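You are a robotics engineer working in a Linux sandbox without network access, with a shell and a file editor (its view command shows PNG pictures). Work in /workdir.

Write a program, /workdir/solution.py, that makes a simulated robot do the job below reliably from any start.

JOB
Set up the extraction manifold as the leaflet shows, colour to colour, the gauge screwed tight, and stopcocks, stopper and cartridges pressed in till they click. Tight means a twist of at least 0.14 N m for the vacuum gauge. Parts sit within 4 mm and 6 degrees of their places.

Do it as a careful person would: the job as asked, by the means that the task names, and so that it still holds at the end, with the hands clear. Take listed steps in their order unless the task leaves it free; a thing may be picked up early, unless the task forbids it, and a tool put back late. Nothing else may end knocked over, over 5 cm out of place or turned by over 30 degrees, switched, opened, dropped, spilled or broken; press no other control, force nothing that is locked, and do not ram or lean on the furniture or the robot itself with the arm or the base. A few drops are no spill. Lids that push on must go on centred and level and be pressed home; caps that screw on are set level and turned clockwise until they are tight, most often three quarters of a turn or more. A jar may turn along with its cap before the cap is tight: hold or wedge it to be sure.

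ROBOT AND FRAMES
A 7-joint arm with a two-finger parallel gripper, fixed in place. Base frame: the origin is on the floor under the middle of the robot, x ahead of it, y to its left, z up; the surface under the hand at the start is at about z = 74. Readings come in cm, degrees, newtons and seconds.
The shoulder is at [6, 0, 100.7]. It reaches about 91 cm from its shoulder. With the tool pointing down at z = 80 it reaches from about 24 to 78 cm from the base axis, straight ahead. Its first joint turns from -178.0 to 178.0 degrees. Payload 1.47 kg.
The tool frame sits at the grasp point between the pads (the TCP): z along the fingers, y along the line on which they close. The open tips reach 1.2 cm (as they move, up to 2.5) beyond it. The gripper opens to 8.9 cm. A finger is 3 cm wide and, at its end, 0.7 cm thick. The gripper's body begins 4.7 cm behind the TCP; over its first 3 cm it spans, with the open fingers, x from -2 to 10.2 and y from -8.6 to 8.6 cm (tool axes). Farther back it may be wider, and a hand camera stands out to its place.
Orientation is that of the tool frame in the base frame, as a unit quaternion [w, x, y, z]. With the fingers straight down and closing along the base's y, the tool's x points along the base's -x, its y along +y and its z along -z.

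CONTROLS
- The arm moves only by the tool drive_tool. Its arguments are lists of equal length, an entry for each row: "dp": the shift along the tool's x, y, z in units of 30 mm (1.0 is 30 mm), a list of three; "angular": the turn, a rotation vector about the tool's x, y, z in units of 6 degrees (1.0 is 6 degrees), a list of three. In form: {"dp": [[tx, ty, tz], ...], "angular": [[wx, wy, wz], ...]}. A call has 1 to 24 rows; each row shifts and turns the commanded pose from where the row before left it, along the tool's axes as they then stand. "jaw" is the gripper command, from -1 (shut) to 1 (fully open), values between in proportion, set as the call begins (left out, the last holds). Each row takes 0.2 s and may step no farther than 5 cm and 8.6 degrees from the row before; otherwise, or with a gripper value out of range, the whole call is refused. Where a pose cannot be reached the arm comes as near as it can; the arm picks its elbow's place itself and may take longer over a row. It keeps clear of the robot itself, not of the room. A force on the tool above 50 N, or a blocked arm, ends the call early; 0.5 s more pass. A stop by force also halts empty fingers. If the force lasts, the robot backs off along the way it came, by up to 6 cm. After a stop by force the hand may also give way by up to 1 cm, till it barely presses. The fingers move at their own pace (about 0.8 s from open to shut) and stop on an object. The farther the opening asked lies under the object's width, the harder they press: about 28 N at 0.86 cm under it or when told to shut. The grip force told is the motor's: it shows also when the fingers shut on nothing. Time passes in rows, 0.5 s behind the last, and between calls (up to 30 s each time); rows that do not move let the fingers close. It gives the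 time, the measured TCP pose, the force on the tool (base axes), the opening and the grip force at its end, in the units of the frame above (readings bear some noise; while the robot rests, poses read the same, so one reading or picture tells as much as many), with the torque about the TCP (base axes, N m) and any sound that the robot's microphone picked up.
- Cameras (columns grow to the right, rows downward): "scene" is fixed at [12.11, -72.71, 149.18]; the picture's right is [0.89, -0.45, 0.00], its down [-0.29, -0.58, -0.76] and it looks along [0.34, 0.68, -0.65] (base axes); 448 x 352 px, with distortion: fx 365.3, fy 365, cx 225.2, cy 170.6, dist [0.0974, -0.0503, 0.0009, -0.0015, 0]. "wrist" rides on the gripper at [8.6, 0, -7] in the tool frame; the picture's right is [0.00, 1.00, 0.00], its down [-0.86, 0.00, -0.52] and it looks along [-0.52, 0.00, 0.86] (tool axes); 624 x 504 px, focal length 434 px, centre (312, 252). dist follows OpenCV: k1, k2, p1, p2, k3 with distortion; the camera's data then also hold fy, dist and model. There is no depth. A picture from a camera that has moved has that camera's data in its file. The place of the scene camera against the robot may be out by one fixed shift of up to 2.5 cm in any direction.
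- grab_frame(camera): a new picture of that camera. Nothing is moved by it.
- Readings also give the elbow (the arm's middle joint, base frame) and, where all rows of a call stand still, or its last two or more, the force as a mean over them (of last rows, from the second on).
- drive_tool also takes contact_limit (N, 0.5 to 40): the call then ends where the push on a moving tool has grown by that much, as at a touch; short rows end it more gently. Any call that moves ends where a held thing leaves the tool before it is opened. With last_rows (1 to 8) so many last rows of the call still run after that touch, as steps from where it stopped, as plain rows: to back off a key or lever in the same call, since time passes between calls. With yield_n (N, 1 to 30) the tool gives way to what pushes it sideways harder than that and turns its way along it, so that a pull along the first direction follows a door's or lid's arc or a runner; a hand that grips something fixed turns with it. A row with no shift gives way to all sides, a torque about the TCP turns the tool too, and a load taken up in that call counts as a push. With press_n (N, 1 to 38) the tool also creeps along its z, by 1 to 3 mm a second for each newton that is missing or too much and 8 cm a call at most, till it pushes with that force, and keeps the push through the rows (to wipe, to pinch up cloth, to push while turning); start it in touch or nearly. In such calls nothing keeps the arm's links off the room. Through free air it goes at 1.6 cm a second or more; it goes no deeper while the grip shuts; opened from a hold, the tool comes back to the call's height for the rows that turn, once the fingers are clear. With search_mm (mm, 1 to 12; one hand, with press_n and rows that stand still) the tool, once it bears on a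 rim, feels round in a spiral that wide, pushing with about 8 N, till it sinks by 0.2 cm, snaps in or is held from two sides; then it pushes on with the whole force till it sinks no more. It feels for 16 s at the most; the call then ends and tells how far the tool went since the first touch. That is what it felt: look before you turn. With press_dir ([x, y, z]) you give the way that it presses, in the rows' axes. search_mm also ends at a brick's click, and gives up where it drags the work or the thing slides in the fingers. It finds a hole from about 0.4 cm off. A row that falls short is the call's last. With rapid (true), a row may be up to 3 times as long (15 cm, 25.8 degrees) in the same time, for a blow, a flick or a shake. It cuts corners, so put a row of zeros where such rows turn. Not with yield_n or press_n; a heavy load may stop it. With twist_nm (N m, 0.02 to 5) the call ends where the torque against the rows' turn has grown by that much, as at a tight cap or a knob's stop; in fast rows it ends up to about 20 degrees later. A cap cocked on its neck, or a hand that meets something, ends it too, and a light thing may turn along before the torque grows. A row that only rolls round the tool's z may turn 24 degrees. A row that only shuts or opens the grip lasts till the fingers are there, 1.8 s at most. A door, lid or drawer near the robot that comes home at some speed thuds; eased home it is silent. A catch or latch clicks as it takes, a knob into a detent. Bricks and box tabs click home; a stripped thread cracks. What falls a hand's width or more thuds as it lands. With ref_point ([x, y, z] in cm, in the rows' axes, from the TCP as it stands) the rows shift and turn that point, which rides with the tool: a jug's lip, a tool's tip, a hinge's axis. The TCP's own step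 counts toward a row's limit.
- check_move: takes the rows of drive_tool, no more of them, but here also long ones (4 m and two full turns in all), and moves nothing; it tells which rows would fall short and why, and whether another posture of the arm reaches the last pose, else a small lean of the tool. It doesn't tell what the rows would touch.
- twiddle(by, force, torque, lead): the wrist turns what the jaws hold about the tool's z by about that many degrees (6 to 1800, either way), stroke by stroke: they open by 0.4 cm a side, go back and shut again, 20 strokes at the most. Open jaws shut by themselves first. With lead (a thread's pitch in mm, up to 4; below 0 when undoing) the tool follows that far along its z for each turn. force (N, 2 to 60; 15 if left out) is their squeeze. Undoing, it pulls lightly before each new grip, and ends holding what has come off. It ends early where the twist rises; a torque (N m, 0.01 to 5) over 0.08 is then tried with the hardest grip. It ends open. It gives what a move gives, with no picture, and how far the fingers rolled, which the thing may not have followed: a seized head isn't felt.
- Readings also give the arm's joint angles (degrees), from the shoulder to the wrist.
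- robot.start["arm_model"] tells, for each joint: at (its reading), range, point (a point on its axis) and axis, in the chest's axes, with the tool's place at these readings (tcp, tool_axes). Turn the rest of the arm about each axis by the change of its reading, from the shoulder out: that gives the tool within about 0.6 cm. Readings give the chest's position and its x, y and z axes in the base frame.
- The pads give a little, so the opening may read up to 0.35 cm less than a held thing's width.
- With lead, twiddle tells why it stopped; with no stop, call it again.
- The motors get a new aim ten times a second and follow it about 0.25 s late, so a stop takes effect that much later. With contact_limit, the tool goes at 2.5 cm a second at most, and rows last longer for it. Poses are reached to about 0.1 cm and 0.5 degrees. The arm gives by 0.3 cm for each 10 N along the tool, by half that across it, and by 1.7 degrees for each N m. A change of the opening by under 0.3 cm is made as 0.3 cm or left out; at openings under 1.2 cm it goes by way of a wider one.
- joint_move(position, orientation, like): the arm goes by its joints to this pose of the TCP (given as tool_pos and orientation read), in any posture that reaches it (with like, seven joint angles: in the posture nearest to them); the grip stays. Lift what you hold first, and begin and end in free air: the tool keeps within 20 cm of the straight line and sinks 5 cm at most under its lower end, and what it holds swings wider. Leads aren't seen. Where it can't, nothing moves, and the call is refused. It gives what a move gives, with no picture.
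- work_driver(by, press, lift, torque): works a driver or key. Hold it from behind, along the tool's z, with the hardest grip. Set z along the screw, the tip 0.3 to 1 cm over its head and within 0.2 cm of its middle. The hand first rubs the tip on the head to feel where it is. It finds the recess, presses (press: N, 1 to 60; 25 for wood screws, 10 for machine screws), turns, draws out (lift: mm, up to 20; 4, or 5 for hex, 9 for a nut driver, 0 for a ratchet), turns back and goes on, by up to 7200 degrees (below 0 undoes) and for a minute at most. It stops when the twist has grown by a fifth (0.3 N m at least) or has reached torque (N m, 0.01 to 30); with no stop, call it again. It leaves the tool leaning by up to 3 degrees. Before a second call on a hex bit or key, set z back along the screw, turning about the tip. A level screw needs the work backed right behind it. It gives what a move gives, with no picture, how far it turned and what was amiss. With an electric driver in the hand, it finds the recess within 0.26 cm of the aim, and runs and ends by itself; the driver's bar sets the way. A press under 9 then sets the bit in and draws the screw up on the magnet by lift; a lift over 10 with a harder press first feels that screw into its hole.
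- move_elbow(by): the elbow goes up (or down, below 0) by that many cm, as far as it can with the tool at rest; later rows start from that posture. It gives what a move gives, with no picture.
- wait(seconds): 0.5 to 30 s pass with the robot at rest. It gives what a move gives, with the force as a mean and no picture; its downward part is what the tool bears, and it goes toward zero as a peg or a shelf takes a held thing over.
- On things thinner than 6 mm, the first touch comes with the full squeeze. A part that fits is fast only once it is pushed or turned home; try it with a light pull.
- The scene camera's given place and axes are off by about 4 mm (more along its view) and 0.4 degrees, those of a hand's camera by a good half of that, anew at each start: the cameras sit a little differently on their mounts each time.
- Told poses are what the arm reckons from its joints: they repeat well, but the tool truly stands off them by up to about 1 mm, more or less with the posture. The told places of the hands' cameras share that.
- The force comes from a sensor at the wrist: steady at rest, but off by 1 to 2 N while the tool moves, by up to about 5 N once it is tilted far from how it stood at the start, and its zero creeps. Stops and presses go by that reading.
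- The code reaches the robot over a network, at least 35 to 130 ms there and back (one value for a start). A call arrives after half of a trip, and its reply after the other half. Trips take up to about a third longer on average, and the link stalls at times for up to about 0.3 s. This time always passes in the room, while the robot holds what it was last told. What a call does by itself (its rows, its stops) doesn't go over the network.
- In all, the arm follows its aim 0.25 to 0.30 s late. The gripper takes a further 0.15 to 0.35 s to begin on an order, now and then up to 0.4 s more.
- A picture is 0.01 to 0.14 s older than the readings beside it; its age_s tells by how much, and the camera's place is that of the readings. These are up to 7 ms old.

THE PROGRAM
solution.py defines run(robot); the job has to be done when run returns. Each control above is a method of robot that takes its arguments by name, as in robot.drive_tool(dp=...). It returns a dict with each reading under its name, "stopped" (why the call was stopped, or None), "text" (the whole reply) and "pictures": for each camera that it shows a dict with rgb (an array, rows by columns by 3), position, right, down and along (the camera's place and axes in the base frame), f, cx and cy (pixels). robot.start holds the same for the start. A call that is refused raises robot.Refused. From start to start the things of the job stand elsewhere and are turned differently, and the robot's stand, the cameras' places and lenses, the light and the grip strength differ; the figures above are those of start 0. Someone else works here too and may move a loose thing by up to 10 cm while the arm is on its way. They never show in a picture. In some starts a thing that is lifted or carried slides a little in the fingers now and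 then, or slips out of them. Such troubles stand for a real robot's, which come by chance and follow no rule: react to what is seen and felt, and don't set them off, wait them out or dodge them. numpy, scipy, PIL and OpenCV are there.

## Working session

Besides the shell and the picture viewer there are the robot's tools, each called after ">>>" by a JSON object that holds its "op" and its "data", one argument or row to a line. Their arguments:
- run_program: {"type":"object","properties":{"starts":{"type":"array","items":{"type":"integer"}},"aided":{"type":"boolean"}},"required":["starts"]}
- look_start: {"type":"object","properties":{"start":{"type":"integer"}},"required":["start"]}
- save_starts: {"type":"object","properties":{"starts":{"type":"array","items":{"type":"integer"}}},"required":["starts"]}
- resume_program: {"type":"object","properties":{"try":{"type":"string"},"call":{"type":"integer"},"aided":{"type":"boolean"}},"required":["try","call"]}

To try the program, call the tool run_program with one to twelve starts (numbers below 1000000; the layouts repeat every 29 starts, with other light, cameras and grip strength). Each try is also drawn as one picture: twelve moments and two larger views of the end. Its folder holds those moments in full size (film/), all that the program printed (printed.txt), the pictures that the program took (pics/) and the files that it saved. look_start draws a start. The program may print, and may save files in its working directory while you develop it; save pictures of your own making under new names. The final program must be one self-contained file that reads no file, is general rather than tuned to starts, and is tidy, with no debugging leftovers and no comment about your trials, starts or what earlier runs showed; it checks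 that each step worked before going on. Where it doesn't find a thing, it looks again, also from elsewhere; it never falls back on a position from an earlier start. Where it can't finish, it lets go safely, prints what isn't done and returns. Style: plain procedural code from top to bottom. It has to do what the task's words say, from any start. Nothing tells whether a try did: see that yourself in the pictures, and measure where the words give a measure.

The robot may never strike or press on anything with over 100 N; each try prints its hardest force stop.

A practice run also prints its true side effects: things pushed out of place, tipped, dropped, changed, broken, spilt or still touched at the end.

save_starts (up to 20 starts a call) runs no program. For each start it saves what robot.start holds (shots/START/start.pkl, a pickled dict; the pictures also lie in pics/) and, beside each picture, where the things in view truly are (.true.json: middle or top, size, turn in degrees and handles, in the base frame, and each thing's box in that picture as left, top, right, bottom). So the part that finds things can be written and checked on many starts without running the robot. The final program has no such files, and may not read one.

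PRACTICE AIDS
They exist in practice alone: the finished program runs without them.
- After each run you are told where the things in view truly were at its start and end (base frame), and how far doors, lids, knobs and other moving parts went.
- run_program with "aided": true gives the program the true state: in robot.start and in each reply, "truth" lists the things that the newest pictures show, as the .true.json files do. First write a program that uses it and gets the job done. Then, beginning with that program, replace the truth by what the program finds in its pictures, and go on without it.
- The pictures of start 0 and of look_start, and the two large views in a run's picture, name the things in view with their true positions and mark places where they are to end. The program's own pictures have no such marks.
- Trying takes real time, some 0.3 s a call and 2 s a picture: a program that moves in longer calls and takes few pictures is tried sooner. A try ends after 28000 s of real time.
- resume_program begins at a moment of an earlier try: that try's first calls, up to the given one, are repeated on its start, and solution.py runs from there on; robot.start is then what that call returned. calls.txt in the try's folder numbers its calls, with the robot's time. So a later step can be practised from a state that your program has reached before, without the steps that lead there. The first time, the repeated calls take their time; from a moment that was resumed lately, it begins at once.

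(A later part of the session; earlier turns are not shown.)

```bash
cd /workdir; cat src/b_things.py
```

```text
# ---------------------------------------------------------------- the things
# Things that stand have their origin on the table, x toward the gauge's end and y to the back.
# Small parts have it in the middle of their top, with z up and x toward a stopcock's handle.

HUES = {"red": 4, "yellow": 42, "green": 135, "blue": 226, "purple": 274}
PLACES = {"red": -8.5, "yellow": -5.5, "green": -2.5, "blue": 2.5, "purple": 5.5, "black": 8.5}
GAUGE_PORT = np.array([17.35, 0.0, 8.0])
HOLES = {"tube stand": (3.4 * np.arange(-2, 3), 4.0, 0.9),          # places along x, height, radius
         "cartridge stand": (3.6 * np.arange(-2, 3), 3.5, 0.875),
         "stopcock stand": (3.2 * np.arange(-2.5, 3), 1.6, 0.28),
         "gauge stand": (np.zeros(1), 1.9, 0.55)}
PARTS = {"stopcock": (0.6, 3.1, 3.85), "stopper": (0.6, 1.9, 2.65),    # radius, body's length, whole length
         "cartridge": (0.78, 6.4, 7.4), "tube": (0.8, 9.0, 10.0), "gauge": (2.1, 2.3, 4.7)}
BOXES = {  # x from, x to, y from, y to, z from, z to
    "tank": [(-11.7, 11.7, -4.75, 4.75, 0, 0.8), (11.7, 18.3, -0.95, 0.95, 4.4, 8), (16.8, 17.9, 0, 4.1, 5.2, 6.2),
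             (-11.7, 11.7, -4.75, -4.15, 0, 12.8), (-11.7, 11.7, 4.15, 4.75, 0, 12.8),
             (-11.7, -11.1, -4.75, 4.75, 0, 12.8), (11.1, 11.7, -4.75, 4.75, 0, 12.8)],
    "walls": [(-99, 99, 0, 50, 0, 99)],
    "rack": [(-10.8, 10.8, -3.8, 3.8, 0, 6.2), (-0.6, 0.6, -2, 2, 6.2, 11.3)],
    "lid": [(-12.25, 12.25, -5.25, 5.25, 0, 4), (-9.2, 9.2, -0.65, 0.65, 4, 5),
            (-0.6, 0.6, -2.2, 2.2, 4, 6.6)],
    "leaflet": [(-21, 21, 2.4 * i, 19.3, 0, 6.7 * (i + 1)) for i in range(4)],
    "tube stand": [(-9.3, 9.3, -2.5, 2.5, 0, 4)],
    "cartridge stand": [(-9.9, 9.9, -2.7, 2.7, 0, 3.5)],
    "stopcock stand": [(-10.9, 10.9, -2.9, 2.9, 0, 1.6)],
    "gauge stand": [(-2.85, 2.85, -2.85, 2.85, 0, 1.9)],
    "stopcock": [(-0.6, 0.6, -0.6, 0.6, -3.85, 0), (-0.8, 1.2, -0.35, 0.35, -2.55, -0.95)],
    "stopper": [(-0.6, 0.6, -0.6, 0.6, -2.65, 0)],
    "cartridge": [(-0.8, 0.8, -0.8, 0.8, -7.4, 0), (-1.05, 1.05, -1.05, 1.05, -0.25, 0)],
    "tube": [(-0.8, 0.8, -0.8, 0.8, -10, 0)],
    "gauge": [(-2.1, 2.1, -2.1, 2.1, -2.4, 0), (-0.7, 0.7, -0.7, 0.7, -4.7, -2.4)]}
MOVED = 13.0    # how far from its last place a loose thing is looked for
LIGHT = np.ones(3) / 3
ACROSS = np.array([[0, 0, -1.0], [1, 0, 0], [0, -1, 0]])    # a lying part's axes, its tip along x


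def kind_of(name):
    first, _, rest = name.partition(" ")
    return rest if first in HUES else name


def colour_of(name):
    first = name.split()[0]
    return first if first in HUES else "black"


def tint(colour):
    """Weights on red, green and blue that answer to this colour and not to grey."""
    if colour == "black":
        return -LIGHT
    rgb = cv2.cvtColor(np.float32([[[HUES[colour], 1, 1]]]), cv2.COLOR_HSV2RGB)[0, 0]
    return unit(rgb - rgb.mean())


def spots(xs, ys, zs):
    return np.array(list(itertools.product(np.atleast_1d(xs), np.atleast_1d(ys), np.atleast_1d(zs))), float)


def corners(box):
    return spots(box[:2], box[2:4], box[4:])


def circle(x, z, radius, count=8):
    return np.array([way(angle) * radius + (x, 0, z) for angle in np.arange(count) * 360 / count])


def lying(name):
    return abs(THINGS[name][2, 2]) < 0.7


def middle(name):
    return apply(THINGS[name], corners(BOXES[kind_of(name)][0]).mean(0))


def beside(xs, inner, outer, z):
    """Pairs of points on both sides of a strip along x: those on it, and those off it."""
    return spots(xs, [-inner, inner], z), spots(xs, [-outer, outer], z)


def templates(name):
    """The ways a thing may look on the table, as (seed, tests, own pose in the template's frame).

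    A seed is (layer, smallest and largest area of a blob in it, where that blob may be, leeway).
    A test is (colour, points on it), (colour, points on it, False) for points off it,
    or ("light", lighter points, darker points, ratio).
    """
    kind, colour = kind_of(name), colour_of(name)
    if kind == "stopcock":
        return [((colour, 1.5, 6.5, (0, 0, 0.6), 0.4),
                 [(colour, np.r_[spots([-1.25, -0.9], [-0.3, 0, 0.3], 0.7), spots([0, 1.25], [-0.35, 0.35], 0.7)]),
                  (colour, np.r_[spots([-2.1, 2.1], [-0.4, 0.4], 0.6), spots([-1, 0, 1], [-1.1, 1.1], 0.6)], False),
                  ("light", spots([2.0, 2.0, 2.0], 0, 0.6), spots(2.0, [-0.7, 0.7, 0.9], 0.6), 1.25),
                  ("light", spots([1.9, 2.1], 0, 0.6), spots([-2.0, -2.3], 0, 0.6), 1.2),
                  ("plain", np.r_[spots([-2.3, 2.9], [-0.5, 0.5], 0.6), spots([-1.4, 1.9], [-1.1, 1.1], 0.6)])],
                 frame(ACROSS, (-1.55, 0, 0.6)))]
    if kind == "cartridge":
        return [((colour, 1.5, 6.5, (0, 0, 1.0), 0.4),
                 [(colour, spots([-0.65, 0, 0.65], [-0.4, 0, 0.4], 1.2)),
                  (colour, np.r_[spots([-1.7, 1.7, 3.5], 0, 1.2), spots(0, [-1.4, 1.4], 0.9)], False),
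                  ("light", *beside([3.0, 3.8], 0.35, 1.4, 0.9), 1.35),
                  ("light", *beside([-1.7], 0.3, 1.7, 1.1), 1.15),
                  ("light", spots(3.7, [-0.3, 0.3], 0.9), spots(-3.3, [-0.3, 0.3], 0.9), 1.35)],
                 shift((-2.1, 0, 1.05)) @ turn(Y, 2.5) @ frame(ACROSS))]
    if kind == "stopper":
        return [(("dark", 1.4, 5.0, (0.1, 0, 0.6), 0.4),
                 [("light", *beside([-0.6, 0, 0.6], 0.3, 1.2, 0.6)[::-1], 1.8),
                  ("light", spots([-1.6, 1.5, 1.5], 0, 0.6) + spots(0, [0, -0.7, 0.7], 0),
                   spots([-0.6, 0.6, 0.6], 0, 0.6), 1.8),
                  ("light", spots(1.45, [-0.65, 0.65], 0.6), spots(1.45, [0, 0], 0.6), 1.4),
                  ("plain", circle(0.2, 0.6, 2.0, 16))],
                 frame(ACROSS, (-0.95, 0, 0.6)))]
    if kind == "gauge":
        return [(("white", 6.0, 14.0, (0, 0, 4.7), 0.4),
                 [("light", circle(0, 4.7, 1.25, 16), circle(0, 4.7, 2.02, 16), 1.7),
                  ("light", circle(0, 4.7, 1.25, 16), circle(0, 4.7, 2.8, 16), 1.3)],
                 shift((0, 0, 4.7))),
                (("yellow", 0.8, 5.0, (3.5, 0, 2.1), 0.6),
                 [("yellow", spots([3.3, 3.8, 4.3], 0, 2.2)),
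                  ("yellow", np.r_[spots([1.2, 5.5], 0, 2.1), spots(4, [-1.2, 1.2], 2.1)], False),
                  ("light", *beside([0.6, 1.2, 1.8], 1.6, 3.0, 2.1)[::-1], 1.6)],
                 frame(ACROSS, (0, 0, 2.1)))]
    if kind == "tank":
        return [(("yellow", 4.0, 25.0, (16.0, 0.5, 6.0), 1.2),
                 [("yellow", spots([13, 14, 15, 16], 0, 5.7)),
                  ("yellow", spots(17.35, [1.6, 2.4, 3.2], 5.7)),
                  ("yellow", np.r_[spots([14, 15], [-1.2, 1.2], 5.7), spots([16.2, 18.5], 3.2, 5.7)], False),
                  ("yellow", circle(17.35, 8.0, 0.72)),
                  ("light", circle(17.35, 8.0, 0.72), circle(17.35, 8.0, 0.2), 1.3)],
                 np.eye(4))]
    if kind in ("rack", "lid"):
        _, length, _, width, _, z = BOXES[kind][0]
        last, plate = circle(8.5, z, 1.15), circle(8.5, z, 1.7)
        return [(("red", 1.5, 7.0, (-8.5, 0, z), 0.5),
                 [(ring, circle(PLACES[ring], z, 1.12, 12)) for ring in ("purple", "yellow", "red")]
                 + [("light", *beside(np.linspace(-9, 9, 5), width - 1.2, width + 2.5, z), 1.2),
                    ("light", plate, last, 2.0) if kind == "lid" else ("light", last, plate * 1.0, 0.6)],
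                 np.eye(4))]
    places, z, radius = HOLES[kind]
    _, length, _, width, _, _ = BOXES[kind][0]
    holes = spots(places, [0, 0], z)
    sunk = ("light", spots(places, [-radius - 0.6, radius + 0.6], z), holes, 1.5)
    top = spots(np.linspace(0.6 - length, length - 0.6, 7), [0.6 - width, width - 0.6], z)
    around = spots(np.linspace(-length, length, 7), [-width - 0.7, width + 0.7], z)
    ends = spots([-length - 0.8, length + 0.8], [-1.5, 0, 1.5], z)
    if kind == "cartridge stand":
        return [(("dark", 1.0, 4.0, (0, 0, z), 0.3),
                 [sunk, ("light", spots([-7.2, 7.2], 1.6, z), spots([-7.2, 7.2], 0, z), 1.5), ("blue", top)],
                 np.eye(4))]
    if kind == "stopcock stand":
        return [(("dark", 0.08, 0.7, (1.6, 0, z), 0.15),
                 [sunk, ("light", spots([-8, 8], 0.9, z), spots([-8, 8], 0, z), 1.5),
                  ("light", spots(places + 1.0, 0, z), spots(places, 0, z), 1.5), ("blue", top, False)],
                 np.eye(4))]
    if kind == "gauge stand":
        inside = np.r_[spots([-2.2, 2.2], [-2, 0, 2], z), spots([-2, 0, 2], [-2.2, 2.2], z)]
        outside = np.r_[spots([-4.3, 4.3], [-2, 0, 2], z), spots([-2, 0, 2], [-4.3, 4.3], z)]
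        return [(("dark", 0.5, 1.6, (0, 0, z), 0.2),
                 [("light", circle(0, z, 1.0), circle(0, z, 0.3), 1.6), ("light", outside, inside, 1.15),
                  ("blue", inside, False)], np.eye(4))]
    return [(("blue", 50.0, 260.0, (0, 0, z - 0.7), 2.0),
             [("blue", top), ("blue", np.r_[around, ends], False)], np.eye(4))]


def edges(name):
    """A thing's visible edges, as (form, place, sizes, weights that read higher on the inner side)."""
    kind, paint, here = kind_of(name), tint(colour_of(name)), np.eye(4)
    if kind == "stopcock":
        return [("rod", here, (-3.1, 0, 0.6), paint), ("sides", here, (-3.75, -3.25, 0.2), LIGHT),
                ("ring", here, (0.3,), -paint),
                ("rod", shift((0, 0, -2.0)) @ turn(Y, -90), (0.55, 0.8, 0.35), LIGHT - paint / 2),
                ("rod", shift((1.08, 0, 0)), (-2.55, -0.95, 0.16), LIGHT - paint / 2)]
    if kind == "stopper":
        return [("rod", here, (-1.9, 0, 0.6), paint), ("rod", here, (-2.65, -2.0, 0.2), paint)]
    if kind == "cartridge":
        return [("sleeve", here, (-3.1, -1.1, 0.79), paint), ("sides", here, (-6.2, -3.4, 0.78), LIGHT),
                ("rod", here, (-7.4, -6.8, 0.2), LIGHT)]
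    if kind == "tube":
        return [("sleeve", here, (-3.2, -0.9, 0.81), paint)]
    if kind == "gauge":
        return [("ring", here, (1.88,), LIGHT), ("sides", here, (-2.2, -0.5, 2.05), -LIGHT),
                ("sides", here, (-4.6, -3.6, 0.45), tint("yellow"))]
    if kind == "tank":
        brass = tint("yellow")
        return [("ring", shift(GAUGE_PORT), (0.5,), -LIGHT),
                ("sides", shift(GAUGE_PORT), (-3.2, -0.1, 0.92), brass),
                ("sides", shift((0, 0, 5.7)) @ turn(Y, 90), (12.8, 15.6, 0.45), brass),
                ("plate", shift((0, 0, 12.6)), (11.7, 4.75), LIGHT)]
    _, length, _, width, _, z = BOXES[kind][0]
    if kind == "rack":
        return [("ring", shift((PLACES[ring], 0, z)), (radius,), sign * tint(ring))
                for ring in HUES for radius, sign in ((1.41, 1), (0.95, -1))]
    if kind == "lid":
        return ([("ring", shift((x, 0, z)), (1.32,), tint(ring)) for ring, x in PLACES.items()]
                + [("ring", shift((x, 0, 5.0)), (0.3,), -LIGHT) for x in PLACES.values()])
    if kind == "tube stand":
        return [("plate", shift((0, 0, z)), (length, width), tint("blue"))]
    places, _, radius = HOLES[kind]
    holes = [("ring", shift((x, 0, z)), (radius,), -LIGHT) for x in places]
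    return holes + [("plate", shift((0, 0, z)), (length, width), -LIGHT)] * (kind == "gauge stand")
```

```bash
cd /workdir; cat src/c_vision.py
```

```text
# ---------------------------------------------------------------- pictures

def told_camera(picture):
    return frame(np.array([picture["right"], picture["down"], picture["along"]]).T, picture["position"])


def fingertip(gap):
    """How far the fingers reach beyond the grasp point at this opening."""
    return np.interp(gap, [2.4, 4.0, 6.0, 7.5, 8.9], [2.5, 2.42, 2.15, 1.8, 1.2])


def make_view(picture):
    """A wrist picture with its white balanced, where it was taken, and what the hand hides in it."""
    rgb = picture["rgb"].astype(np.float32)
    lens = np.array([[picture["f"], 0, picture["cx"] - 0.5], [0, picture["f"], picture["cy"] - 0.5], [0, 0, 1]])
    if picture.get("dist") is not None:
        rgb = cv2.undistort(rgb, lens, np.array(picture["dist"], float))
    sample = rgb[::6, ::6].reshape(-1, 3)
    plain = sample[(np.ptp(sample, axis=1) < 0.3 * sample.max(1)) & (sample.min(1) > 40) & (sample.max(1) < 245)]
    if len(plain) > 100:
        rgb /= np.median(plain / plain.mean(1, keepdims=True), axis=0).astype(np.float32)
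    tool, rotation = tool_pose(), told_camera(picture)[:3, :3]
    lever = rotation @ STATE["mount"][:3, :3].T @ STATE["mount"][:3, 3]
    view = dict(rgb=rgb, lens=lens, tool=tool, told=frame(rotation, tool[:3, 3] + lever))
    gap = STATE["reading"]["finger_gap"]
    inner, tip = gap / 2 - 0.2, fingertip(gap)
    hulls = [apply(tool, corners((-1.8, 1.8, side * inner, side * (inner + thick), tip - 5.5, end)))
             for side in (-1, 1) for thick, end in ((1.2, tip + 0.3), (1.9, tip - 0.6), (4.0, tip - 3.0))]
    if STATE["held"]:
        hulls += [apply(tool @ STATE["grip"], corners(box)) for box in BOXES[kind_of(STATE["held"])]]
    view["hidden"] = np.zeros(rgb.shape[:2], np.uint8)
    for points in hulls:
        cv2.fillConvexPoly(view["hidden"], cv2.convexHull(project(view, points).astype(np.int32)), 1)
    return view


def camera_of(view):
    return view["told"] @ STATE["correction"]


def project(view, points):
    seen = apply(inverse(camera_of(view)), points) @ view["lens"].T
    return (seen[..., :2] / np.maximum(seen[..., 2:], 0.5)).astype(np.float32)


def at_height(view, pixel, z):
    """The point at this height that a pixel shows, or None."""
    camera = camera_of(view)
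    ray = unit(camera[:3, :3] @ np.linalg.solve(view["lens"], [*pixel, 1.0]))
    return camera[:3, 3] + ray * (z - camera[2, 3]) / ray[2] if ray[2] < -0.4 else None


def layers_of(view):
    """Maps of each colour, brightness, plain ground, dark and white spots; blank where the hand is."""
    if "layers" not in view:
        rgb = cv2.GaussianBlur(view["rgb"], (0, 0), 0.6)
        hue, saturation, _ = cv2.split(cv2.cvtColor(rgb, cv2.COLOR_RGB2HSV))
        vivid = np.clip((saturation - 0.22) / 0.12, 0, 1) * np.clip((np.ptp(rgb, axis=2) - 8) / 6, 0, 1)
        layers = {colour: vivid * np.clip((26 - np.abs(wrap(hue - angle))) / 8, 0, 1)
                  for colour, angle in HUES.items()}
        light = np.log(rgb.mean(2) + 4)
        scale = view["lens"][0, 0] / max(camera_of(view)[2, 3] - TABLE - 2, 12)
        small, large = (np.ones((int(size * scale) | 1,) * 2, np.uint8) for size in (2.4, 5.0))
        coarse = cv2.medianBlur(np.uint8(45 * light[::4, ::4]), int(2 * scale) | 1)
        usual = cv2.resize(coarse, light.shape[::-1]).astype(np.float32) / 45
        layers.update(light=light, plain=np.clip((0.4 - np.abs(light - usual)) / 0.15, 0, 1) * (1 - vivid),
                      dark=cv2.morphologyEx(light, cv2.MORPH_BLACKHAT, small) / 0.9,
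                      white=cv2.morphologyEx(light, cv2.MORPH_TOPHAT, large) / 0.8 * (1 - vivid))
        view["layers"] = {key: np.where(view["hidden"], np.nan, layer).astype(np.float32)
                          for key, layer in layers.items()}
    return view["layers"]


def read(view, layer, points):
    pixels = project(view, points)
    return cv2.remap(layers_of(view)[layer], pixels[..., 0], pixels[..., 1], cv2.INTER_LINEAR, borderValue=np.nan)


# ---------------------------------------------------------------- finding things

def blobs(view, layer, smallest, largest, z):
    """The middles of a layer's blobs that, at this height, have an area in this range."""
    _, _, stats, centres = cv2.connectedComponentsWithStats((layers_of(view)[layer] > 0.5).astype(np.uint8))
    camera, found = camera_of(view), []
    for area, centre in zip(stats[1:, 4], centres[1:]):
        point = at_height(view, centre, z) if area > 5 else None
        if point is not None:
            depth = (point - camera[:3, 3]) @ camera[:3, 2]
            if smallest < area * (depth / view["lens"][0, 0]) ** 2 < largest:
                found.append(point)
    return found


def match(views, tests, anchor, guesses):
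    """How well the views show a template, 0 to 1, for each guess (x, y, heading) of its anchor."""
    least, total = np.ones(len(guesses)), np.zeros(len(guesses))
    for layer, points, *rest in tests:
        alive = least > 0.15
        if not alive.any():
            break
        spin, origin = np.exp(1j * np.radians(guesses[alive, 2:])), guesses[alive, :1] + 1j * guesses[alive, 1:2]

        def values(points):
            flat = origin + spin * (points[:, 0] - anchor[0] + 1j * (points[:, 1] - anchor[1]))
            world = np.stack([flat.real, flat.imag, np.broadcast_to(TABLE + points[:, 2], flat.shape)], -1)
            return np.hstack([read(view, layer, world) for view in views])

        passed = values(points)
        if layer == "light":
            passed = np.clip(1 + (passed - values(rest[0]) - np.log(rest[1])) / abs(0.5 * np.log(rest[1])), 0, 1)
        elif rest:
            passed = 1 - passed
        share = np.nansum(passed, 1) / np.maximum(np.isfinite(passed).sum(1), 0.9 * len(points))
        least[alive] = np.minimum(least[alive], share)
        total[alive] += share
    return 0.75 * least + 0.25 * total / len(tests)


def best_match(views, tests, anchor, point, leeway, headings):
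    """The template's best score and frame with its anchor near this point."""
    steps = np.linspace(-1, 1, 5)
    guesses = spots(point[0] + leeway * steps, point[1] + leeway * steps, headings)
    spread = np.array([leeway / 2, leeway / 2, headings[1] - headings[0]])
    for _ in range(3):
        scores = match(views, tests, anchor, guesses)
        best = guesses[scores.argmax()]
        if scores.max() < 0.25:
            break
        near = (scores > scores.max() - 0.02) & (np.abs(guesses - best) <= 2 * spread).all(1)
        best = guesses[near].mean(0)
        guesses, spread = best + spots(steps, steps, steps) * spread, spread / 2
    return scores.max(), level((best[0], best[1], TABLE), best[2]) @ shift((-anchor[0], -anchor[1], 0))


def in_sight(boxes, eye, point):
    return distances(boxes, np.linspace(point, eye, 60)).min() > 0


def find(views, name, near=None):
    """The pose on which the views agree best, or None. What is known as another thing is left out."""
    others = boxes_of([other for other in THINGS if other not in (name, "tank", STATE["held"])])
    found = []
    for (layer, smallest, largest, anchor, leeway), tests, own in templates(name):
        points = np.vstack([test[1] for test in tests])
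        step = np.clip(25 / np.linalg.norm((points - anchor)[:, :2], axis=1).max(), 2, 10)
        for view in views:
            for point in blobs(view, layer, smallest, largest, TABLE + anchor[2]):
                if near is not None and np.linalg.norm((point - near)[:2]) > MOVED + np.hypot(*anchor[:2]):
                    continue
                if not in_sight(others, camera_of(view)[:3, 3], point):
                    continue
                score, pose = best_match([view], tests, anchor, point, leeway, np.arange(0, 360, step))
                if score < 0.55:
                    continue
                scores, point = [score], apply(pose, anchor)
                for other in views:
                    if (other is not view and np.isfinite(read(other, "light", apply(pose, points)[None])).all()
                            and in_sight(others, camera_of(other)[:3, 3], point)):
                        scores.append(best_match([other], tests, anchor, point, 0.3,
                                                 heading(pose[:3, 0]) + step * np.arange(-1, 2))[0])
                if np.mean(scores) > 0.55:
                    found.append(((sum(scores) + 0.5) / (len(scores) + 1) + 0.2 * score, pose @ own))
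    STATE["found"] = found  #DBG
    return max(found, key=lambda one: one[0])[1] if found else None


def find_leaflet(views):
    """The leaflet stands behind the tank; its lower edge is a long white line on the table."""
    along = np.linspace(-20, 20, 15)
    tests = [("light", spots(along, 0.5, 0.9), spots(along, -1.2, 0), 1.3),
             ("light", spots([-20, -19, 19, 20], 0.6, 1.0), spots([-22.5, -23.5, 22.5, 23.5], 0, 0), 1.3)]
    tank = THINGS["tank"]
    tries = [best_match(views, tests, (0, 0, 0), apply(tank, (x, y, 0)), 2.0,
                        heading(tank[:3, 0]) + np.arange(-24, 25, 3))
             for x in range(-15, 16, 5) for y in range(10, 41, 5)]
    score, pose = max(tries, key=lambda one: one[0])
    return pose if score > 0.55 else None


# ---------------------------------------------------------------- measuring things

def outline(form, sizes, eye):
    """Points on a form's edges as seen from the eye, the way the edge runs there, and the way out."""
    spokes = circle(0, 0, 1, 24)
    around = np.cross(Z, spokes)
    if form == "ring":
        shown = slice(None, None, 1 if sizes[0] > 0.6 else 2) if unit(eye)[2] > 0.25 else slice(0)
        return sizes[0] * spokes[shown], around[shown], spokes[shown]
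    if form == "plate":
        length, width = sizes
        long = spots(np.arange(1 - length, length - 0.9, 0.5), [-width, width], 0)
        short = spots([-length, length], np.arange(1 - width, width - 0.9, 0.5), 0)
        outward = np.r_[np.sign(long * Y), np.sign(short * X)]
        return np.r_[long, short], np.cross(Z, outward), outward
    low, high, radius = sizes
    graze = radius / max(np.hypot(*eye[:2]), radius)
    facing = spokes @ way(heading(eye)) - graze
    sides = np.array([way(heading(eye) + side * np.degrees(np.arccos(graze))) for side in (-1, 1)])
    heights = np.linspace(low + 0.08, high - 0.08, max(3, int((high - low) / 0.25)))
    pieces = [(radius * sides + Z * z, np.array([Z, Z]), sides) for z in heights]
    for z, up in ((low, -1), (high, 1)) * (form != "sides"):
        shown = facing < -0.2 if form == "rod" and (eye[2] - z) * up > 0 else facing > 0.2
        shown &= (radius > 0.3) | (np.arange(24) % 3 == 0)
        pieces.append((radius * spokes[shown] + Z * z, around[shown], up * Z + spokes[shown] * (form == "rod")))
    return [np.concatenate(column) for column in zip(*pieces)]


def behind_body(points, eye, low, radius):
    """Which points a part's own round body hides from the eye, all in the part's frame."""
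    rays = points[:, None] + unit(eye - points)[:, None] * np.arange(0.1, 3, 0.15)[:, None]
    return ((np.hypot(rays[..., 0], rays[..., 1]) < radius - 0.04) & (rays[..., 2] > low) & (rays[..., 2] < 0)).any(1)


def trace(view, name, shape, pose, reach):
    """Look across each edge: its points, their normals in the picture, how far off and how sharp it is."""
    eye, pieces = camera_of(view)[:3, 3], []
    for form, place, sizes, weights in shape:
        here = pose @ place
        points, runs, outward = outline(form, sizes, apply(inverse(here), eye))
        pieces.append([apply(here, points + 0.05 * step) for step in (0, runs, outward)]
                      + [np.tile(weights, (len(points), 1)), np.full(len(points), 5.0 if form == "plate" else 1.0)])
    points, ahead, outside, weights, stretch = [np.concatenate(column) for column in zip(*pieces)]
    pixels = project(view, points)
    runs = unit(project(view, ahead) - pixels)
    normals = runs[:, ::-1] * [1, -1]
    normals *= np.sign(np.sum(normals * (project(view, outside) - pixels), 1, keepdims=True))
    steps = np.arange(-reach - 3, reach + 3.1, 0.5)
    across = pixels[:, None] + steps[:, None] * normals[:, None]
    profile = 0
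    for along in np.linspace(-1, 1, 5):
        grid = (across + (along * stretch[:, None] * runs)[:, None]).astype(np.float32)
        profile += cv2.remap(view["rgb"], grid[..., 0], grid[..., 1], cv2.INTER_LINEAR,
                             borderMode=cv2.BORDER_REPLICATE) / 5
    fall = -2 * gaussian_filter1d(np.einsum("nsc,nc->ns", profile, weights), 1.6, order=1)
    rows = np.arange(len(points))
    peak = 5 + (fall / (1 + (steps / (1.5 * reach)) ** 2))[:, 5:-5].argmax(1)
    before, top, after = fall[rows, peak - 1], fall[rows, peak], fall[rows, peak + 1]
    offset = steps[peak] + np.clip(0.25 * (before - after) / np.minimum(before - 2 * top + after, -1e-6), -1, 1)
    sharp = np.clip((top * np.sqrt(stretch) - 1.2) / 3, 0, 1) * (np.abs(steps[peak]) <= reach)
    grid = across[:, [len(steps) // 2 - 4, len(steps) // 2 + 4]].astype(np.float32)
    shown = ~cv2.remap(view["hidden"] * np.uint8(name != STATE["held"]), grid[..., 0], grid[..., 1],
                       cv2.INTER_NEAREST, borderValue=1).any(1)
    if kind_of(name) in PARTS:
        radius, body, _ = PARTS[kind_of(name)]
        shown &= ~behind_body(apply(inverse(pose), points), apply(inverse(pose), eye), -body, radius)
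    return points[shown], normals[shown], offset[shown], sharp[shown]


def fit(views, name, prior, axes, spread, reaches=(8, 5, 3, 2, 2), calibrate=False):
    """Move a thing till its edges lie on those in the views; gives its pose and the share that then fits.

    spread tells how far off the prior may be: along the three axes, then in turns about them.
    To calibrate, the camera's correction is fitted as well.
    """
    spread = np.r_[spread[:3], np.radians(spread[3:]), [0.4] * 3, np.radians([0.4] * 3)]
    shape = edges(name)
    count, change, pose, share = 12 if calibrate else 6, np.zeros(12), prior, 0.0
    for reach in reaches:
        slopes, offsets, sharps = [], [], []
        for view in views:
            points, normals, offset, sharp = trace(view, name, shape, pose, reach)
            camera = camera_of(view)
            seen = apply(inverse(camera), points)
            pull = np.c_[normals, -np.sum(normals * seen[:, :2], 1) / seen[:, 2]] * view["lens"][0, 0] / seen[:, 2:]
            world = pull @ camera[:3, :3].T
            slopes.append(np.c_[world @ axes, np.cross(points - pose[:3, 3], world) @ axes,
                                -pull, -np.cross(seen, pull)][:, :count])
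            offsets.append(offset)
            sharps.append(sharp)
        slope, offset, sharp = np.vstack(slopes), np.concatenate(offsets), np.concatenate(sharps)
        if len(offset) < 10:
            return prior, 0.0
        stiffness, step = np.diag(spread[:count] ** -2.0), np.zeros(count)
        for tolerance in np.geomspace(reach, max(0.6, reach / 4), 6):
            weight = sharp / (1 + ((offset - slope @ step) / tolerance) ** 2) ** 2
            step = np.linalg.solve(slope.T * weight @ slope + stiffness,
                                   slope.T * weight @ offset - stiffness @ change[:count])
        share = np.mean(sharp * (np.abs(offset - slope @ step) < 1.0))
        change[:count] += step
        pose = frame(cv2.Rodrigues(axes @ change[3:6])[0] @ prior[:3, :3], prior[:3, 3] + axes @ change[:3])
        if calibrate:
            STATE["correction"] = frame(cv2.Rodrigues(change[9:])[0], change[6:9])
    return pose, share


def handle_side(views, name, pose):
    """A stopcock's pose, spun about its axis so that knob and handle are where the views show them."""
    def backing(guess):
        traces = [trace(view, name, edges(name)[-2:], guess, 3) for view in views]
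        return sum(np.sum(sharp * (np.abs(offset) < 2.5) - 0.4) for _, _, offset, sharp in traces)

    return max((pose @ turn(Z, spin) for spin in range(0, 360, 12)), key=backing)


def move_to(name, pose):
    """Note a thing's new pose; what stands on it goes along."""
    for rider in [rider for rider, base in ON.items() if base == name]:
        move_to(rider, pose @ inverse(THINGS[name]) @ THINGS[rider])
    THINGS[name] = pose


def measure(views, name, least=0.45):
    """Make a thing's pose exact from its edges; tells whether enough of them were found."""
    pose, kind = THINGS[name], kind_of(name)
    if name == STATE["held"]:
        across = unit(np.cross(pose[:3, 2], np.cross(views[0]["tool"][:3, 1], pose[:3, 2])))
        if abs(across @ views[0]["tool"][:3, 1]) < 0.7:
            return True
        axes = np.array([np.cross(across, pose[:3, 2]), across, pose[:3, 2]]).T
        spread = (0.06, 0.05, 0.4, 1, 1.5, 15) if kind in PARTS else (1, 0.2, 0.5, 2, 8, 2)
    elif kind in PARTS and lying(name):
        axes, spread = turn(Z, heading(pose[:3, 2]))[:3, :3], (0.5, 0.5, 0.08, 15, 1.5, 10)
    else:
        axes, spread = np.eye(3), (0.5, 0.5, 0.08, 0.3, 0.3, 15 if kind in PARTS else 3)
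    fitted, share = fit(views, name, pose, axes, np.array(spread, float))
    note(f"measure {name} {share:.2f} d{((fitted - pose)[:3, 3] @ axes).round(2)} r{(pose[:3, :3] @ turn_between(pose, fitted) @ axes).round(1)}")  #DBG
    if share > least:
        move_to(name, fitted)
        if name == STATE["held"]:
            STATE["grip"] = inverse(views[0]["tool"]) @ fitted
    return share > least


# ---------------------------------------------------------------- clearance

def boxes_of(names):
    """The things' boxes as arrays of rotations, middles and half sizes."""
    boxes = [(THINGS[name], np.reshape(box, (3, 2))) for name in names for box in BOXES[kind_of(name)]]
    return (np.reshape([pose[:3, :3] for pose, _ in boxes], (-1, 3, 3)),
            np.reshape([apply(pose, box.mean(1)) for pose, box in boxes], (-1, 1, 3)),
            np.reshape([np.ptp(box, axis=1) / 2 for _, box in boxes], (-1, 1, 3)))


def distances(boxes, points):
    """Each point's distance from the nearest box, below zero inside it."""
    rotations, middles, halves = boxes
    beyond = np.abs((points - middles) @ rotations) - halves
    return (np.linalg.norm(np.maximum(beyond, 0), axis=2) + np.minimum(beyond.max(2), 0)).min(0, initial=99)


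def hand_points(gap):
    """Points all over the hand in the tool frame, each with the room that it needs."""
    tip, half = fingertip(gap), gap / 2
    fingers = np.vstack([spots(np.linspace(-1.6, 1.6, 5), [half, half + 0.7], tip - np.array([0, 0.8, 1.8, 3])),
                         spots([-0.8, 0, 0.8], half + 1.3, tip - np.array([0.9, 1.8, 3]))])
    knuckle = 5.0 + 0.36 * gap
    body = np.vstack([spots([-1.4, 1.4], [half + 0.4, half + 2.0], tip - 4.2),
                      spots([-1.4, 1.4], (half + 2.0 + knuckle) / 2, tip - 5.8),
                      spots([-1.6, 1.6], knuckle, [-5.2, -7.5]),
                      spots([-2.0, 0.6, 3.2], [1.2, 3.0, 4.8], [-5.2, -7.6, -10, -12.5, -15]),
                      spots(-5.1, 1.2, [-8.8, -11.6]), spots([5.5, 8.2, 10.5], 1.0, [-6.9, -9.5])])
    points = np.r_[fingers, body]
    room = np.r_[np.full(len(fingers), 0.15), np.full(len(body), 1.0)]
    return np.r_[points, points * (1, -1, 1)], np.r_[room, room]


def arm_points(joints):
    """Balls that cover the wrist and the forearm: their middles and radii."""
    tool, points, axes = forward(joints)
    forearm = unit(points[3] - points[5])
    balls = [(apply(tool, (0, 0, z)), 5.0) for z in (-17, -21, -25, -28)]
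    balls += [(points[5] + forearm * back + axes[5] * side, 5.2) for back in (0, 6, 12) for side in (-4.5, 0, 4.5)]
    balls += [(points[5] + forearm * back, 7.5) for back in (18, 24, 30)]
    return [np.array(column) for column in zip(*balls)]


def load_points(name):
    """Points all over a thing's boxes, in its own frame."""
    return np.vstack([spots(*[np.linspace(low, high, 2 + int((high - low) / 2.5))
                              for low, high in np.reshape(box, (3, 2))]) for box in BOXES[kind_of(name)]])


def surroundings(*leave_out):
    return boxes_of([name for name in THINGS if name not in leave_out and name != STATE["held"]])


def room_for(boxes, points, needs=0.0):
    return np.min(np.minimum(distances(boxes, points), points[:, 2] - TABLE + 0.2) - needs)


def clearance(boxes, pose, gap, load=None, joints=None):
    """The room left round hand, arm and load with the tool at this pose; -9 if it cannot go there."""
    points, needs = hand_points(gap)
    room = room_for(boxes, apply(pose, points), needs)
    if load is not None:
        room = min(room, room_for(boxes, apply(pose, load)))
    if joints is None and room > -1:
        joints = posture(pose)
    return -9.0 if joints is None else min(room, room_for(boxes, *arm_points(joints)))
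```

```bash
cd /workdir; cat src/d_motion.py; cat /tmp/tail.py; cat dev/common.py dev/build.py
```

```text
# ---------------------------------------------------------------- moving

OPEN = 3.0    # with this much room all round, the arm may swing by its joints
STILL = [[0.0, 0.0, 0.0]]


def note(text):  #DBG
    STATE.setdefault("log", []).append(f"{STATE.get('calls', 0)} t{STATE['reading']['t']:.0f} {text}")  #DBG
    if "robot" in STATE: open("log.txt", "a").write(STATE["log"][-1] + "\n")  #DBG
  #DBG
  #DBG
def order(control, **arguments):
    """Give the robot an order, listen for a click, and notice if the load has slipped out."""
    reply = STATE["reading"] = getattr(STATE["robot"], control)(**arguments)
    STATE["calls"] = STATE.get("calls", 0) + 1  #DBG
    if reply.get("stopped") or reply.get("heard"): note(f"{control}: {str(reply.get('stopped'))[:60]} heard {reply.get('heard')} F{reply['ft_force']} at {reply['tool_pos']}")  #DBG
    STATE["clicked"] |= "snap" in str(reply.get("heard"))
    name = STATE["held"]
    if name:
        THINGS[name] = tool_pose() @ STATE["grip"]
        if reply["finger_gap"] < 0.4 * STATE["width"]:
            STATE["held"] = None
            THINGS[name][2, 3] = TABLE + 1
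            raise RuntimeError(f"the {name} slipped out of the fingers")
    return reply


def set_jaws(gap):
    if abs(gap - STATE["reading"]["finger_gap"]) > 0.25:
        order("drive_tool", dp=STILL, angular=STILL, jaw=float(np.clip(gap / 4.44 - 1, -1, 1)))


def follow(poses, **options):
    """Drive the tool through these poses, one for each row; tells whether it got to the end."""
    for first in range(0, len(poses), 24):
        chain = [tool_pose()] + poses[first:first + 24]
        steps = [inverse(a) @ b for a, b in zip(chain, chain[1:])]
        if order("drive_tool", dp=[(step[:3, 3] / 3).tolist() for step in steps],
                 angular=[(turn_between(np.eye(4), step) / 6).tolist() for step in steps], **options)["stopped"]:
            return False
    return True


def line(start, end, step):
    spin = turn_between(start, end)
    count = int(max(apart(start, end) / step, np.linalg.norm(spin) / 5)) + 1
    return [shift((end - start)[:3, 3] * share) @ start @ turn(spin, share)
            for share in np.arange(1, count + 1) / count]


def glide(goal, step=1.5, **options):
    return follow(line(tool_pose(), goal, step), **options)


def settle(goal, point=(0, 0, 2)):
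    """Go to a pose nearby and correct it till this point of the tool is truly there."""
    for _ in range(3):
        if not glide(goal, 0.5, contact_limit=6):
            return False
        if np.linalg.norm(apply(tool_pose(), point) - apply(goal, point)) < 0.05:
            break
    return True


def room_at(boxes, pose, joints=None):
    load = apply(STATE["grip"], load_points(STATE["held"])) if STATE["held"] else None
    return clearance(boxes, pose, STATE["reading"]["finger_gap"], load, joints)


def way_out(boxes, pose):
    """The nearest pose in the open to which a straight line leads from here, or the roomiest such."""
    first = room_at(boxes, pose)
    inward, back = -way(bearing(pose[:3, 3])[0]), -pose[:3, 2]
    ends = [(min(first, OPEN), 0, pose)]
    for cost, direction in enumerate([Z, Z + back, back, Z + inward, Z + 3 * inward] * int(first < OPEN)):
        for length in range(1, 25):
            end = shift(unit(direction) * length) @ pose
            room = room_at(boxes, end)
            if room < min(first, 0.3) - 0.3 or room == -9 and length > 2:
                break
            ends.append((min(room, OPEN), -length - 2 * cost, end))
            if room >= OPEN:
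                break
    return max(ends, key=lambda end: end[:2])[2]


def raised(pose, height):
    """The pose higher up, and as much nearer the robot as the arm needs; or None."""
    inward = -way(bearing(pose[:3, 3])[0])
    options = (shift(Z * height + inward * nearer) @ pose for nearer in (0, 3, 6, 10, 15, 20, -5))
    return next((option for option in options if posture(option) is not None), None)


def swing(start, end):
    """The postures on the way from one to the other, a few degrees apart."""
    return np.linspace(start, end, 2 + int(np.degrees(np.abs(end - start).max()) / 3))[1:]


def plan_swings(boxes, goal):
    """Postures that lead clear of everything from the present one to the goal, or None."""
    here, start, end = tool_pose(), joint_angles(), posture(goal)
    needed = min(OPEN - 1, room_at(boxes, here, start) - 0.3, room_at(boxes, goal, end) - 0.3)
    hubs = [shift(ARM["points"][0] * (1, 1, 0) + way(angle) * 45 + Z * 112) @ hand(angle)
            for angle in (bearing(here[:3, 3])[0], bearing(goal[:3, 3])[0])]
    routes = [[]]
    for extra in (2, 6, 12, 20):
        top = max(here[2, 3], goal[2, 3]) + extra
        over = [raised(pose, top - pose[2, 3]) for pose in (here, goal)]
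        routes += [over[:1], over[1:], over]
    for route in routes + [[over[0], *hubs, over[1]], hubs]:
        stops = [None if pose is None else posture(pose) for pose in route] + [end]
        if all(stop is not None for stop in stops) and all(
                room_at(boxes, forward(joints)[0], joints) > needed
                for a, b in zip([start] + stops, stops) for joints in swing(a, b)):
            return list(zip(route + [goal], stops))
    return None


def travel(goal):
    """Go out into the open, swing over, and come in to the goal along a straight line."""
    boxes = surroundings()
    if room_at(boxes, goal) < -0.5:
        raise RuntimeError("there is no room for the hand")
    near = apart(tool_pose(), goal) < 16 and np.linalg.norm(turn_between(tool_pose(), goal)) < 20
    needed = min(1.0, room_at(boxes, tool_pose(), joint_angles()) - 0.2, room_at(boxes, goal) - 0.2)
    if not (near and all(room_at(boxes, pose) > needed for pose in line(tool_pose(), goal, 1.5))):
        out = way_out(boxes, tool_pose())
        if apart(out, tool_pose()) > 0.5 and not glide(out, contact_limit=12):
            raise RuntimeError("the hand met something on its way out")
        swings = plan_swings(boxes, way_out(boxes, goal))
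        if swings is None:
            raise RuntimeError("there is no clear way for the arm")
        for pose, joints in swings:
            try:
                arrived = not order("joint_move", position=pose[:3, 3].tolist(), orientation=quaternion(pose),
                                    like=np.degrees(joints).tolist())["stopped"]
            except STATE["robot"].Refused as error:
                note(f"refused {str(error)[:150]}")  #DBG
                path = [forward(step)[0] for step in swing(joint_angles(), joints)[:-1]] + [pose]
                arrived = follow([part for a, b in zip([tool_pose()] + path, path) for part in line(a, b, 3)])
            if not arrived:
                raise RuntimeError("the arm was stopped on its way")
    guard = {"contact_limit": 8} if room_at(boxes, goal) < OPEN else {}
    if apart(tool_pose(), goal) > 0.3 and not glide(goal, **guard):
        raise RuntimeError("the hand met something on its way in")


# ---------------------------------------------------------------- looking

SURVEYED = ["lid", "rack", "tank", "leaflet", "cartridge stand", "tube stand", "stopcock stand",
            *[f"{colour} {kind}" for kind in ("cartridge", "stopcock") for colour in HUES],
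            "gauge", "gauge stand", "stopper"]


def look():
    order("wait", seconds=0.5)
    picture = STATE["robot"].grab_frame(camera="wrist")["pictures"]["wrist"]
    STATE["calls"] += 1  #DBG
    pickle.dump(dict(picture={k: v for k, v in picture.items() if k != "rgb"}, things=THINGS, on=ON, done=DONE, reading={k: v for k, v in STATE["reading"].items() if k not in ("pictures", "truth", "text")}, state={k: v for k, v in STATE.items() if k not in ("robot", "reading", "log", "found")}), open(f"v{STATE['calls']:04d}.pkl", "wb"))  #DBG
    return make_view(picture)


def viewpoint(point, distance, orientation, above):
    """The tool pose that shows a point this many degrees above the middle of the picture."""
    camera = orientation @ STATE["mount"]
    sight = camera[:3, :3] @ [0, -np.sin(np.radians(above)), np.cos(np.radians(above))]
    return shift(point - distance * sight - camera[:3, 3]) @ orientation


def look_at(name, point, distance, tilts=(0, 15, -15, 30), turns=(0, 45, -45, 90, -90)):
    """A view of a point of this thing from above, as near to the first choices as there is room for."""
    boxes, blinds = surroundings(), surroundings(name, *riders_of(name), *bases_of(name))
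    angle = bearing(point)[0]
    if STATE["held"]:
        poses = [viewpoint(point, distance + more, turn(Z, spin) @ frame(tool_pose()[:3, :3]), 22)
                 for more in (0, 5, 10, 15) for spin in (0, 30, -30, 60, -60, 90, -90)]
    else:
        poses = [viewpoint(point, distance + more, hand(angle + spin, 25 + tilt), 6)
                 for more in (0, 4, 8, 14) for tilt in tilts for spin in turns]
    for margin in (1.0, -9.0):
        for pose in poses:
            sight = np.linspace(point + 2 * Z, (pose @ STATE["mount"])[:3, 3], 30)
            if distances(blinds, sight).min() > margin and room_at(boxes, pose) > 1.5:
                travel(pose)
                return look()
    raise RuntimeError(f"there is no place from which to see the {name}")


def riders_of(name):
    return [one for rider, base in ON.items() if base == name for one in [rider] + riders_of(rider)]


def bases_of(name):
    return [ON[name]] + bases_of(ON[name]) if name in ON else []


def overview(angle, outer):
    """A view from high up over the table's outer or inner half at this bearing."""
    orientation = hand(angle, 45 if outer else 20)
    eye = ARM["points"][0] * (1, 1, 0) + way(angle) * (55 if outer else 47) + Z * (TABLE + 41)
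    travel(shift(eye - apply(orientation, STATE["mount"][:3, 3])) @ orientation)
    return look()


def survey(names, offset=0.0):
    """Look over the whole table and note where these things are."""
    views = [overview(angle + offset, outer) for outer, angle in
             ((0, 46), (0, 23), (0, 0), (1, 0), (1, 23), (1, 46))]
    tank = THINGS["tank"] if "tank" in THINGS else find(views, "tank")
    facing = 23.0 if tank is None else heading(tank[:3, 1])
    left = [angle + offset for angle in (69, 92) if angle + offset < facing + 72]
    right = [angle + offset for angle in (-23, -46, -69) if angle + offset > facing - 66]
    stations = ([(1, angle) for angle in left] + [(0, angle) for angle in left[::-1] + right]
                + [(1, angle) for angle in right[::-1] if angle > facing - 52])
    views += [overview(angle, outer) for outer, angle in stations]
    for name in names:
        pose = find(views, name) if name != "leaflet" else find_leaflet(views) if "tank" in THINGS else None
        if pose is not None:
            THINGS[name] = pose
    return views
def run(robot):
    STATE.update(robot=robot, reading=robot.start, held=None, grip=np.eye(4), correction=np.eye(4), clicked=False)
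    load_arm(robot.start)
    STATE["mount"] = inverse(tool_pose()) @ told_camera(robot.start["pictures"]["wrist"])
    survey(SURVEYED)
    print('missing',[n for n in SURVEYED if n not in THINGS], STATE['calls'])
    note('survey done')
    try:
        name='stopcock stand'
        for spin,tilt in ((0,0),(70,-15),(110,15),(-70,-15),(-110,15),(0,-25),(0,25)):
            look_at(name,THINGS[name][:3,3]+Z*1.6,23,(tilt,tilt/2,0),(spin,spin*.7,spin*.4))
        note('cal done')
        for name,z,d in (('tank',10,30),('tank',10,24),('rack',6,26),('lid',4,26)):
            look_at(name,THINGS[name][:3,3]+Z*z,d,turns=(0,45,-45) if d!=24 else (60,-60,0))
        look_at('tank',apply(THINGS['tank'],GAUGE_PORT),20)
        look_at('tube stand',THINGS['tube stand'][:3,3]+Z*7,24,(-25,-15,25))
        look_at('tube stand',THINGS['tube stand'][:3,3]+Z*7,24,(25,15,-25),(-40,40,0))
        for name in ('gauge','stopper','yellow stopcock','blue stopcock','purple cartridge','green cartridge'):
            if name in THINGS: note(name); look_at(name,middle(name),22)
    except Exception as e: print('ERR',repr(e))
import sys,pickle,glob,time,os,subprocess
subprocess.run([sys.executable,'/workdir/dev/build.py','--lib'])
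sys.path.insert(0,'/workdir/dev')
from lib import *
import lib
NOM=frame(np.array([[0, 1, 0], [-0.8554, 0, -0.518], [-0.518, 0, 0.8554]]).T, (8.6, 0, -7.02))
def reset(i=0):
    s=pickle.load(open(f'/workdir/shots/{i if i<15 else 0}/start.pkl','rb')); load_arm(s)
    THINGS.clear(); DONE.clear(); ON.clear(); STATE.update(reading=s,mount=NOM,correction=np.eye(4),held=None,grip=np.eye(4))
import json
_idx={}
def load(f,state=True):
    d=pickle.load(open(f,'rb'))
    if 'pictures' in d: STATE['reading']=d['state']; v=make_view(d['pictures']['wrist'])
    else:
        STATE['reading']=d['reading']
        if 'state' in d:
            D=os.path.dirname(f)
            if D not in _idx: _idx[D]={(tuple(j['position']),j['age_s']):g for g in glob.glob(D+'/pics/*wrist.json') for j in [json.load(open(g))]}
            d['picture']['rgb']=cv2.imread(_idx[D][(tuple(np.round(d['picture']['position'],2).tolist()),d['picture']['age_s'])][:-4]+'png')[:,:,::-1]
            if state:
                STATE.update(d['state'])
                for a,b in ((THINGS,'things'),(ON,'on'),(DONE,'done')): a.clear(); a.update(d[b])
            else: STATE['mount']=d['state']['mount']
        v=make_view(d['picture'])
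    v['name']=f[-24:-4]; return v
def marks(run):
    return {' '.join(l.split()[2:]):int(l.split()[0]) for l in open(f'/workdir/runs/{run}/log.txt')}
def views(run,a=0,b=9999,state=False):
    return [load(f,state) for f in sorted(glob.glob(f'/workdir/runs/{run}/v*.pkl')) if a<int(f[-8:-4])<=b]
def survey_views(run): return views(run,0,marks(run)['survey done'])
def canvas(v,s=1): return cv2.resize(np.clip(v['rgb'],0,255).astype(np.uint8)[:,:,::-1].copy(),None,fx=s,fy=s,interpolation=cv2.INTER_CUBIC)
def draw_boxes(im,v,names,s=1):
    for n in names:
        for b in BOXES[kind_of(n)]:
            p=project(v,apply(THINGS[n],corners(b)))
            if np.abs(p).max()>3000: continue
            p=((p+.5)*s).astype(int)
            for i in range(8):
                for k in (1,2,4):
                    if not i&k: cv2.line(im,tuple(map(int,p[i])),tuple(map(int,p[i|k])),(0,255,255),1)
def draw_fit(v,name,pose=None,s=3,size=None,gamma=0.7):
    pts,n,off,sh=trace(v,name,edges(name),THINGS[name] if pose is None else pose,3); px=project(v,pts)
    im=(255*(canvas(v,s)/255.)**gamma).astype(np.uint8)
    for p,nn,o,w in zip(px,n,off,sh):
        q=(p+.5)*s; cv2.circle(im,(int(q[0]),int(q[1])),1,(0,255,0) if w>.5 and abs(o)<1 else (0,0,255),-1)
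    if len(px)==0: return im[:50,:50]
    lo=np.maximum((px.min(0)-14)*s,0).astype(int); hi=((px.max(0)+14)*s).astype(int)
    im=im[lo[1]:hi[1],lo[0]:hi[0]]
    if size: k=size/max(im.shape[:2]); im=cv2.resize(im,None,fx=k,fy=k,interpolation=cv2.INTER_AREA if k<1 else cv2.INTER_CUBIC)
    return im
def tile(ims,cols,out='/workdir/v/a.png'):
    h=max(i.shape[0] for i in ims); w=max(i.shape[1] for i in ims)
    ims=[cv2.copyMakeBorder(i,0,h-i.shape[0]+2,0,w-i.shape[1]+2,0) for i in ims]
    while len(ims)%cols: ims.append(ims[0]*0)
    cv2.imwrite(out,np.vstack([np.hstack(ims[i:i+cols]) for i in range(0,len(ims),cols)]))
import sys,glob,re
final='--final' in sys.argv
extra=[a for a in sys.argv[1:] if not a.startswith('--')]
src=''.join(open(f).read() for f in sorted(glob.glob('/workdir/src/[a-z]_*.py')))
open('/workdir/dev/lib.py','w').write(src)
if '--lib' not in sys.argv:
    if final: src=''.join(l for l in src.splitlines(True) if not l.rstrip().endswith('#DBG'))
    open('/workdir/solution.py','w').write(src+''.join(open(e).read() for e in extra))
    print(len(src.splitlines()),'lines')
```

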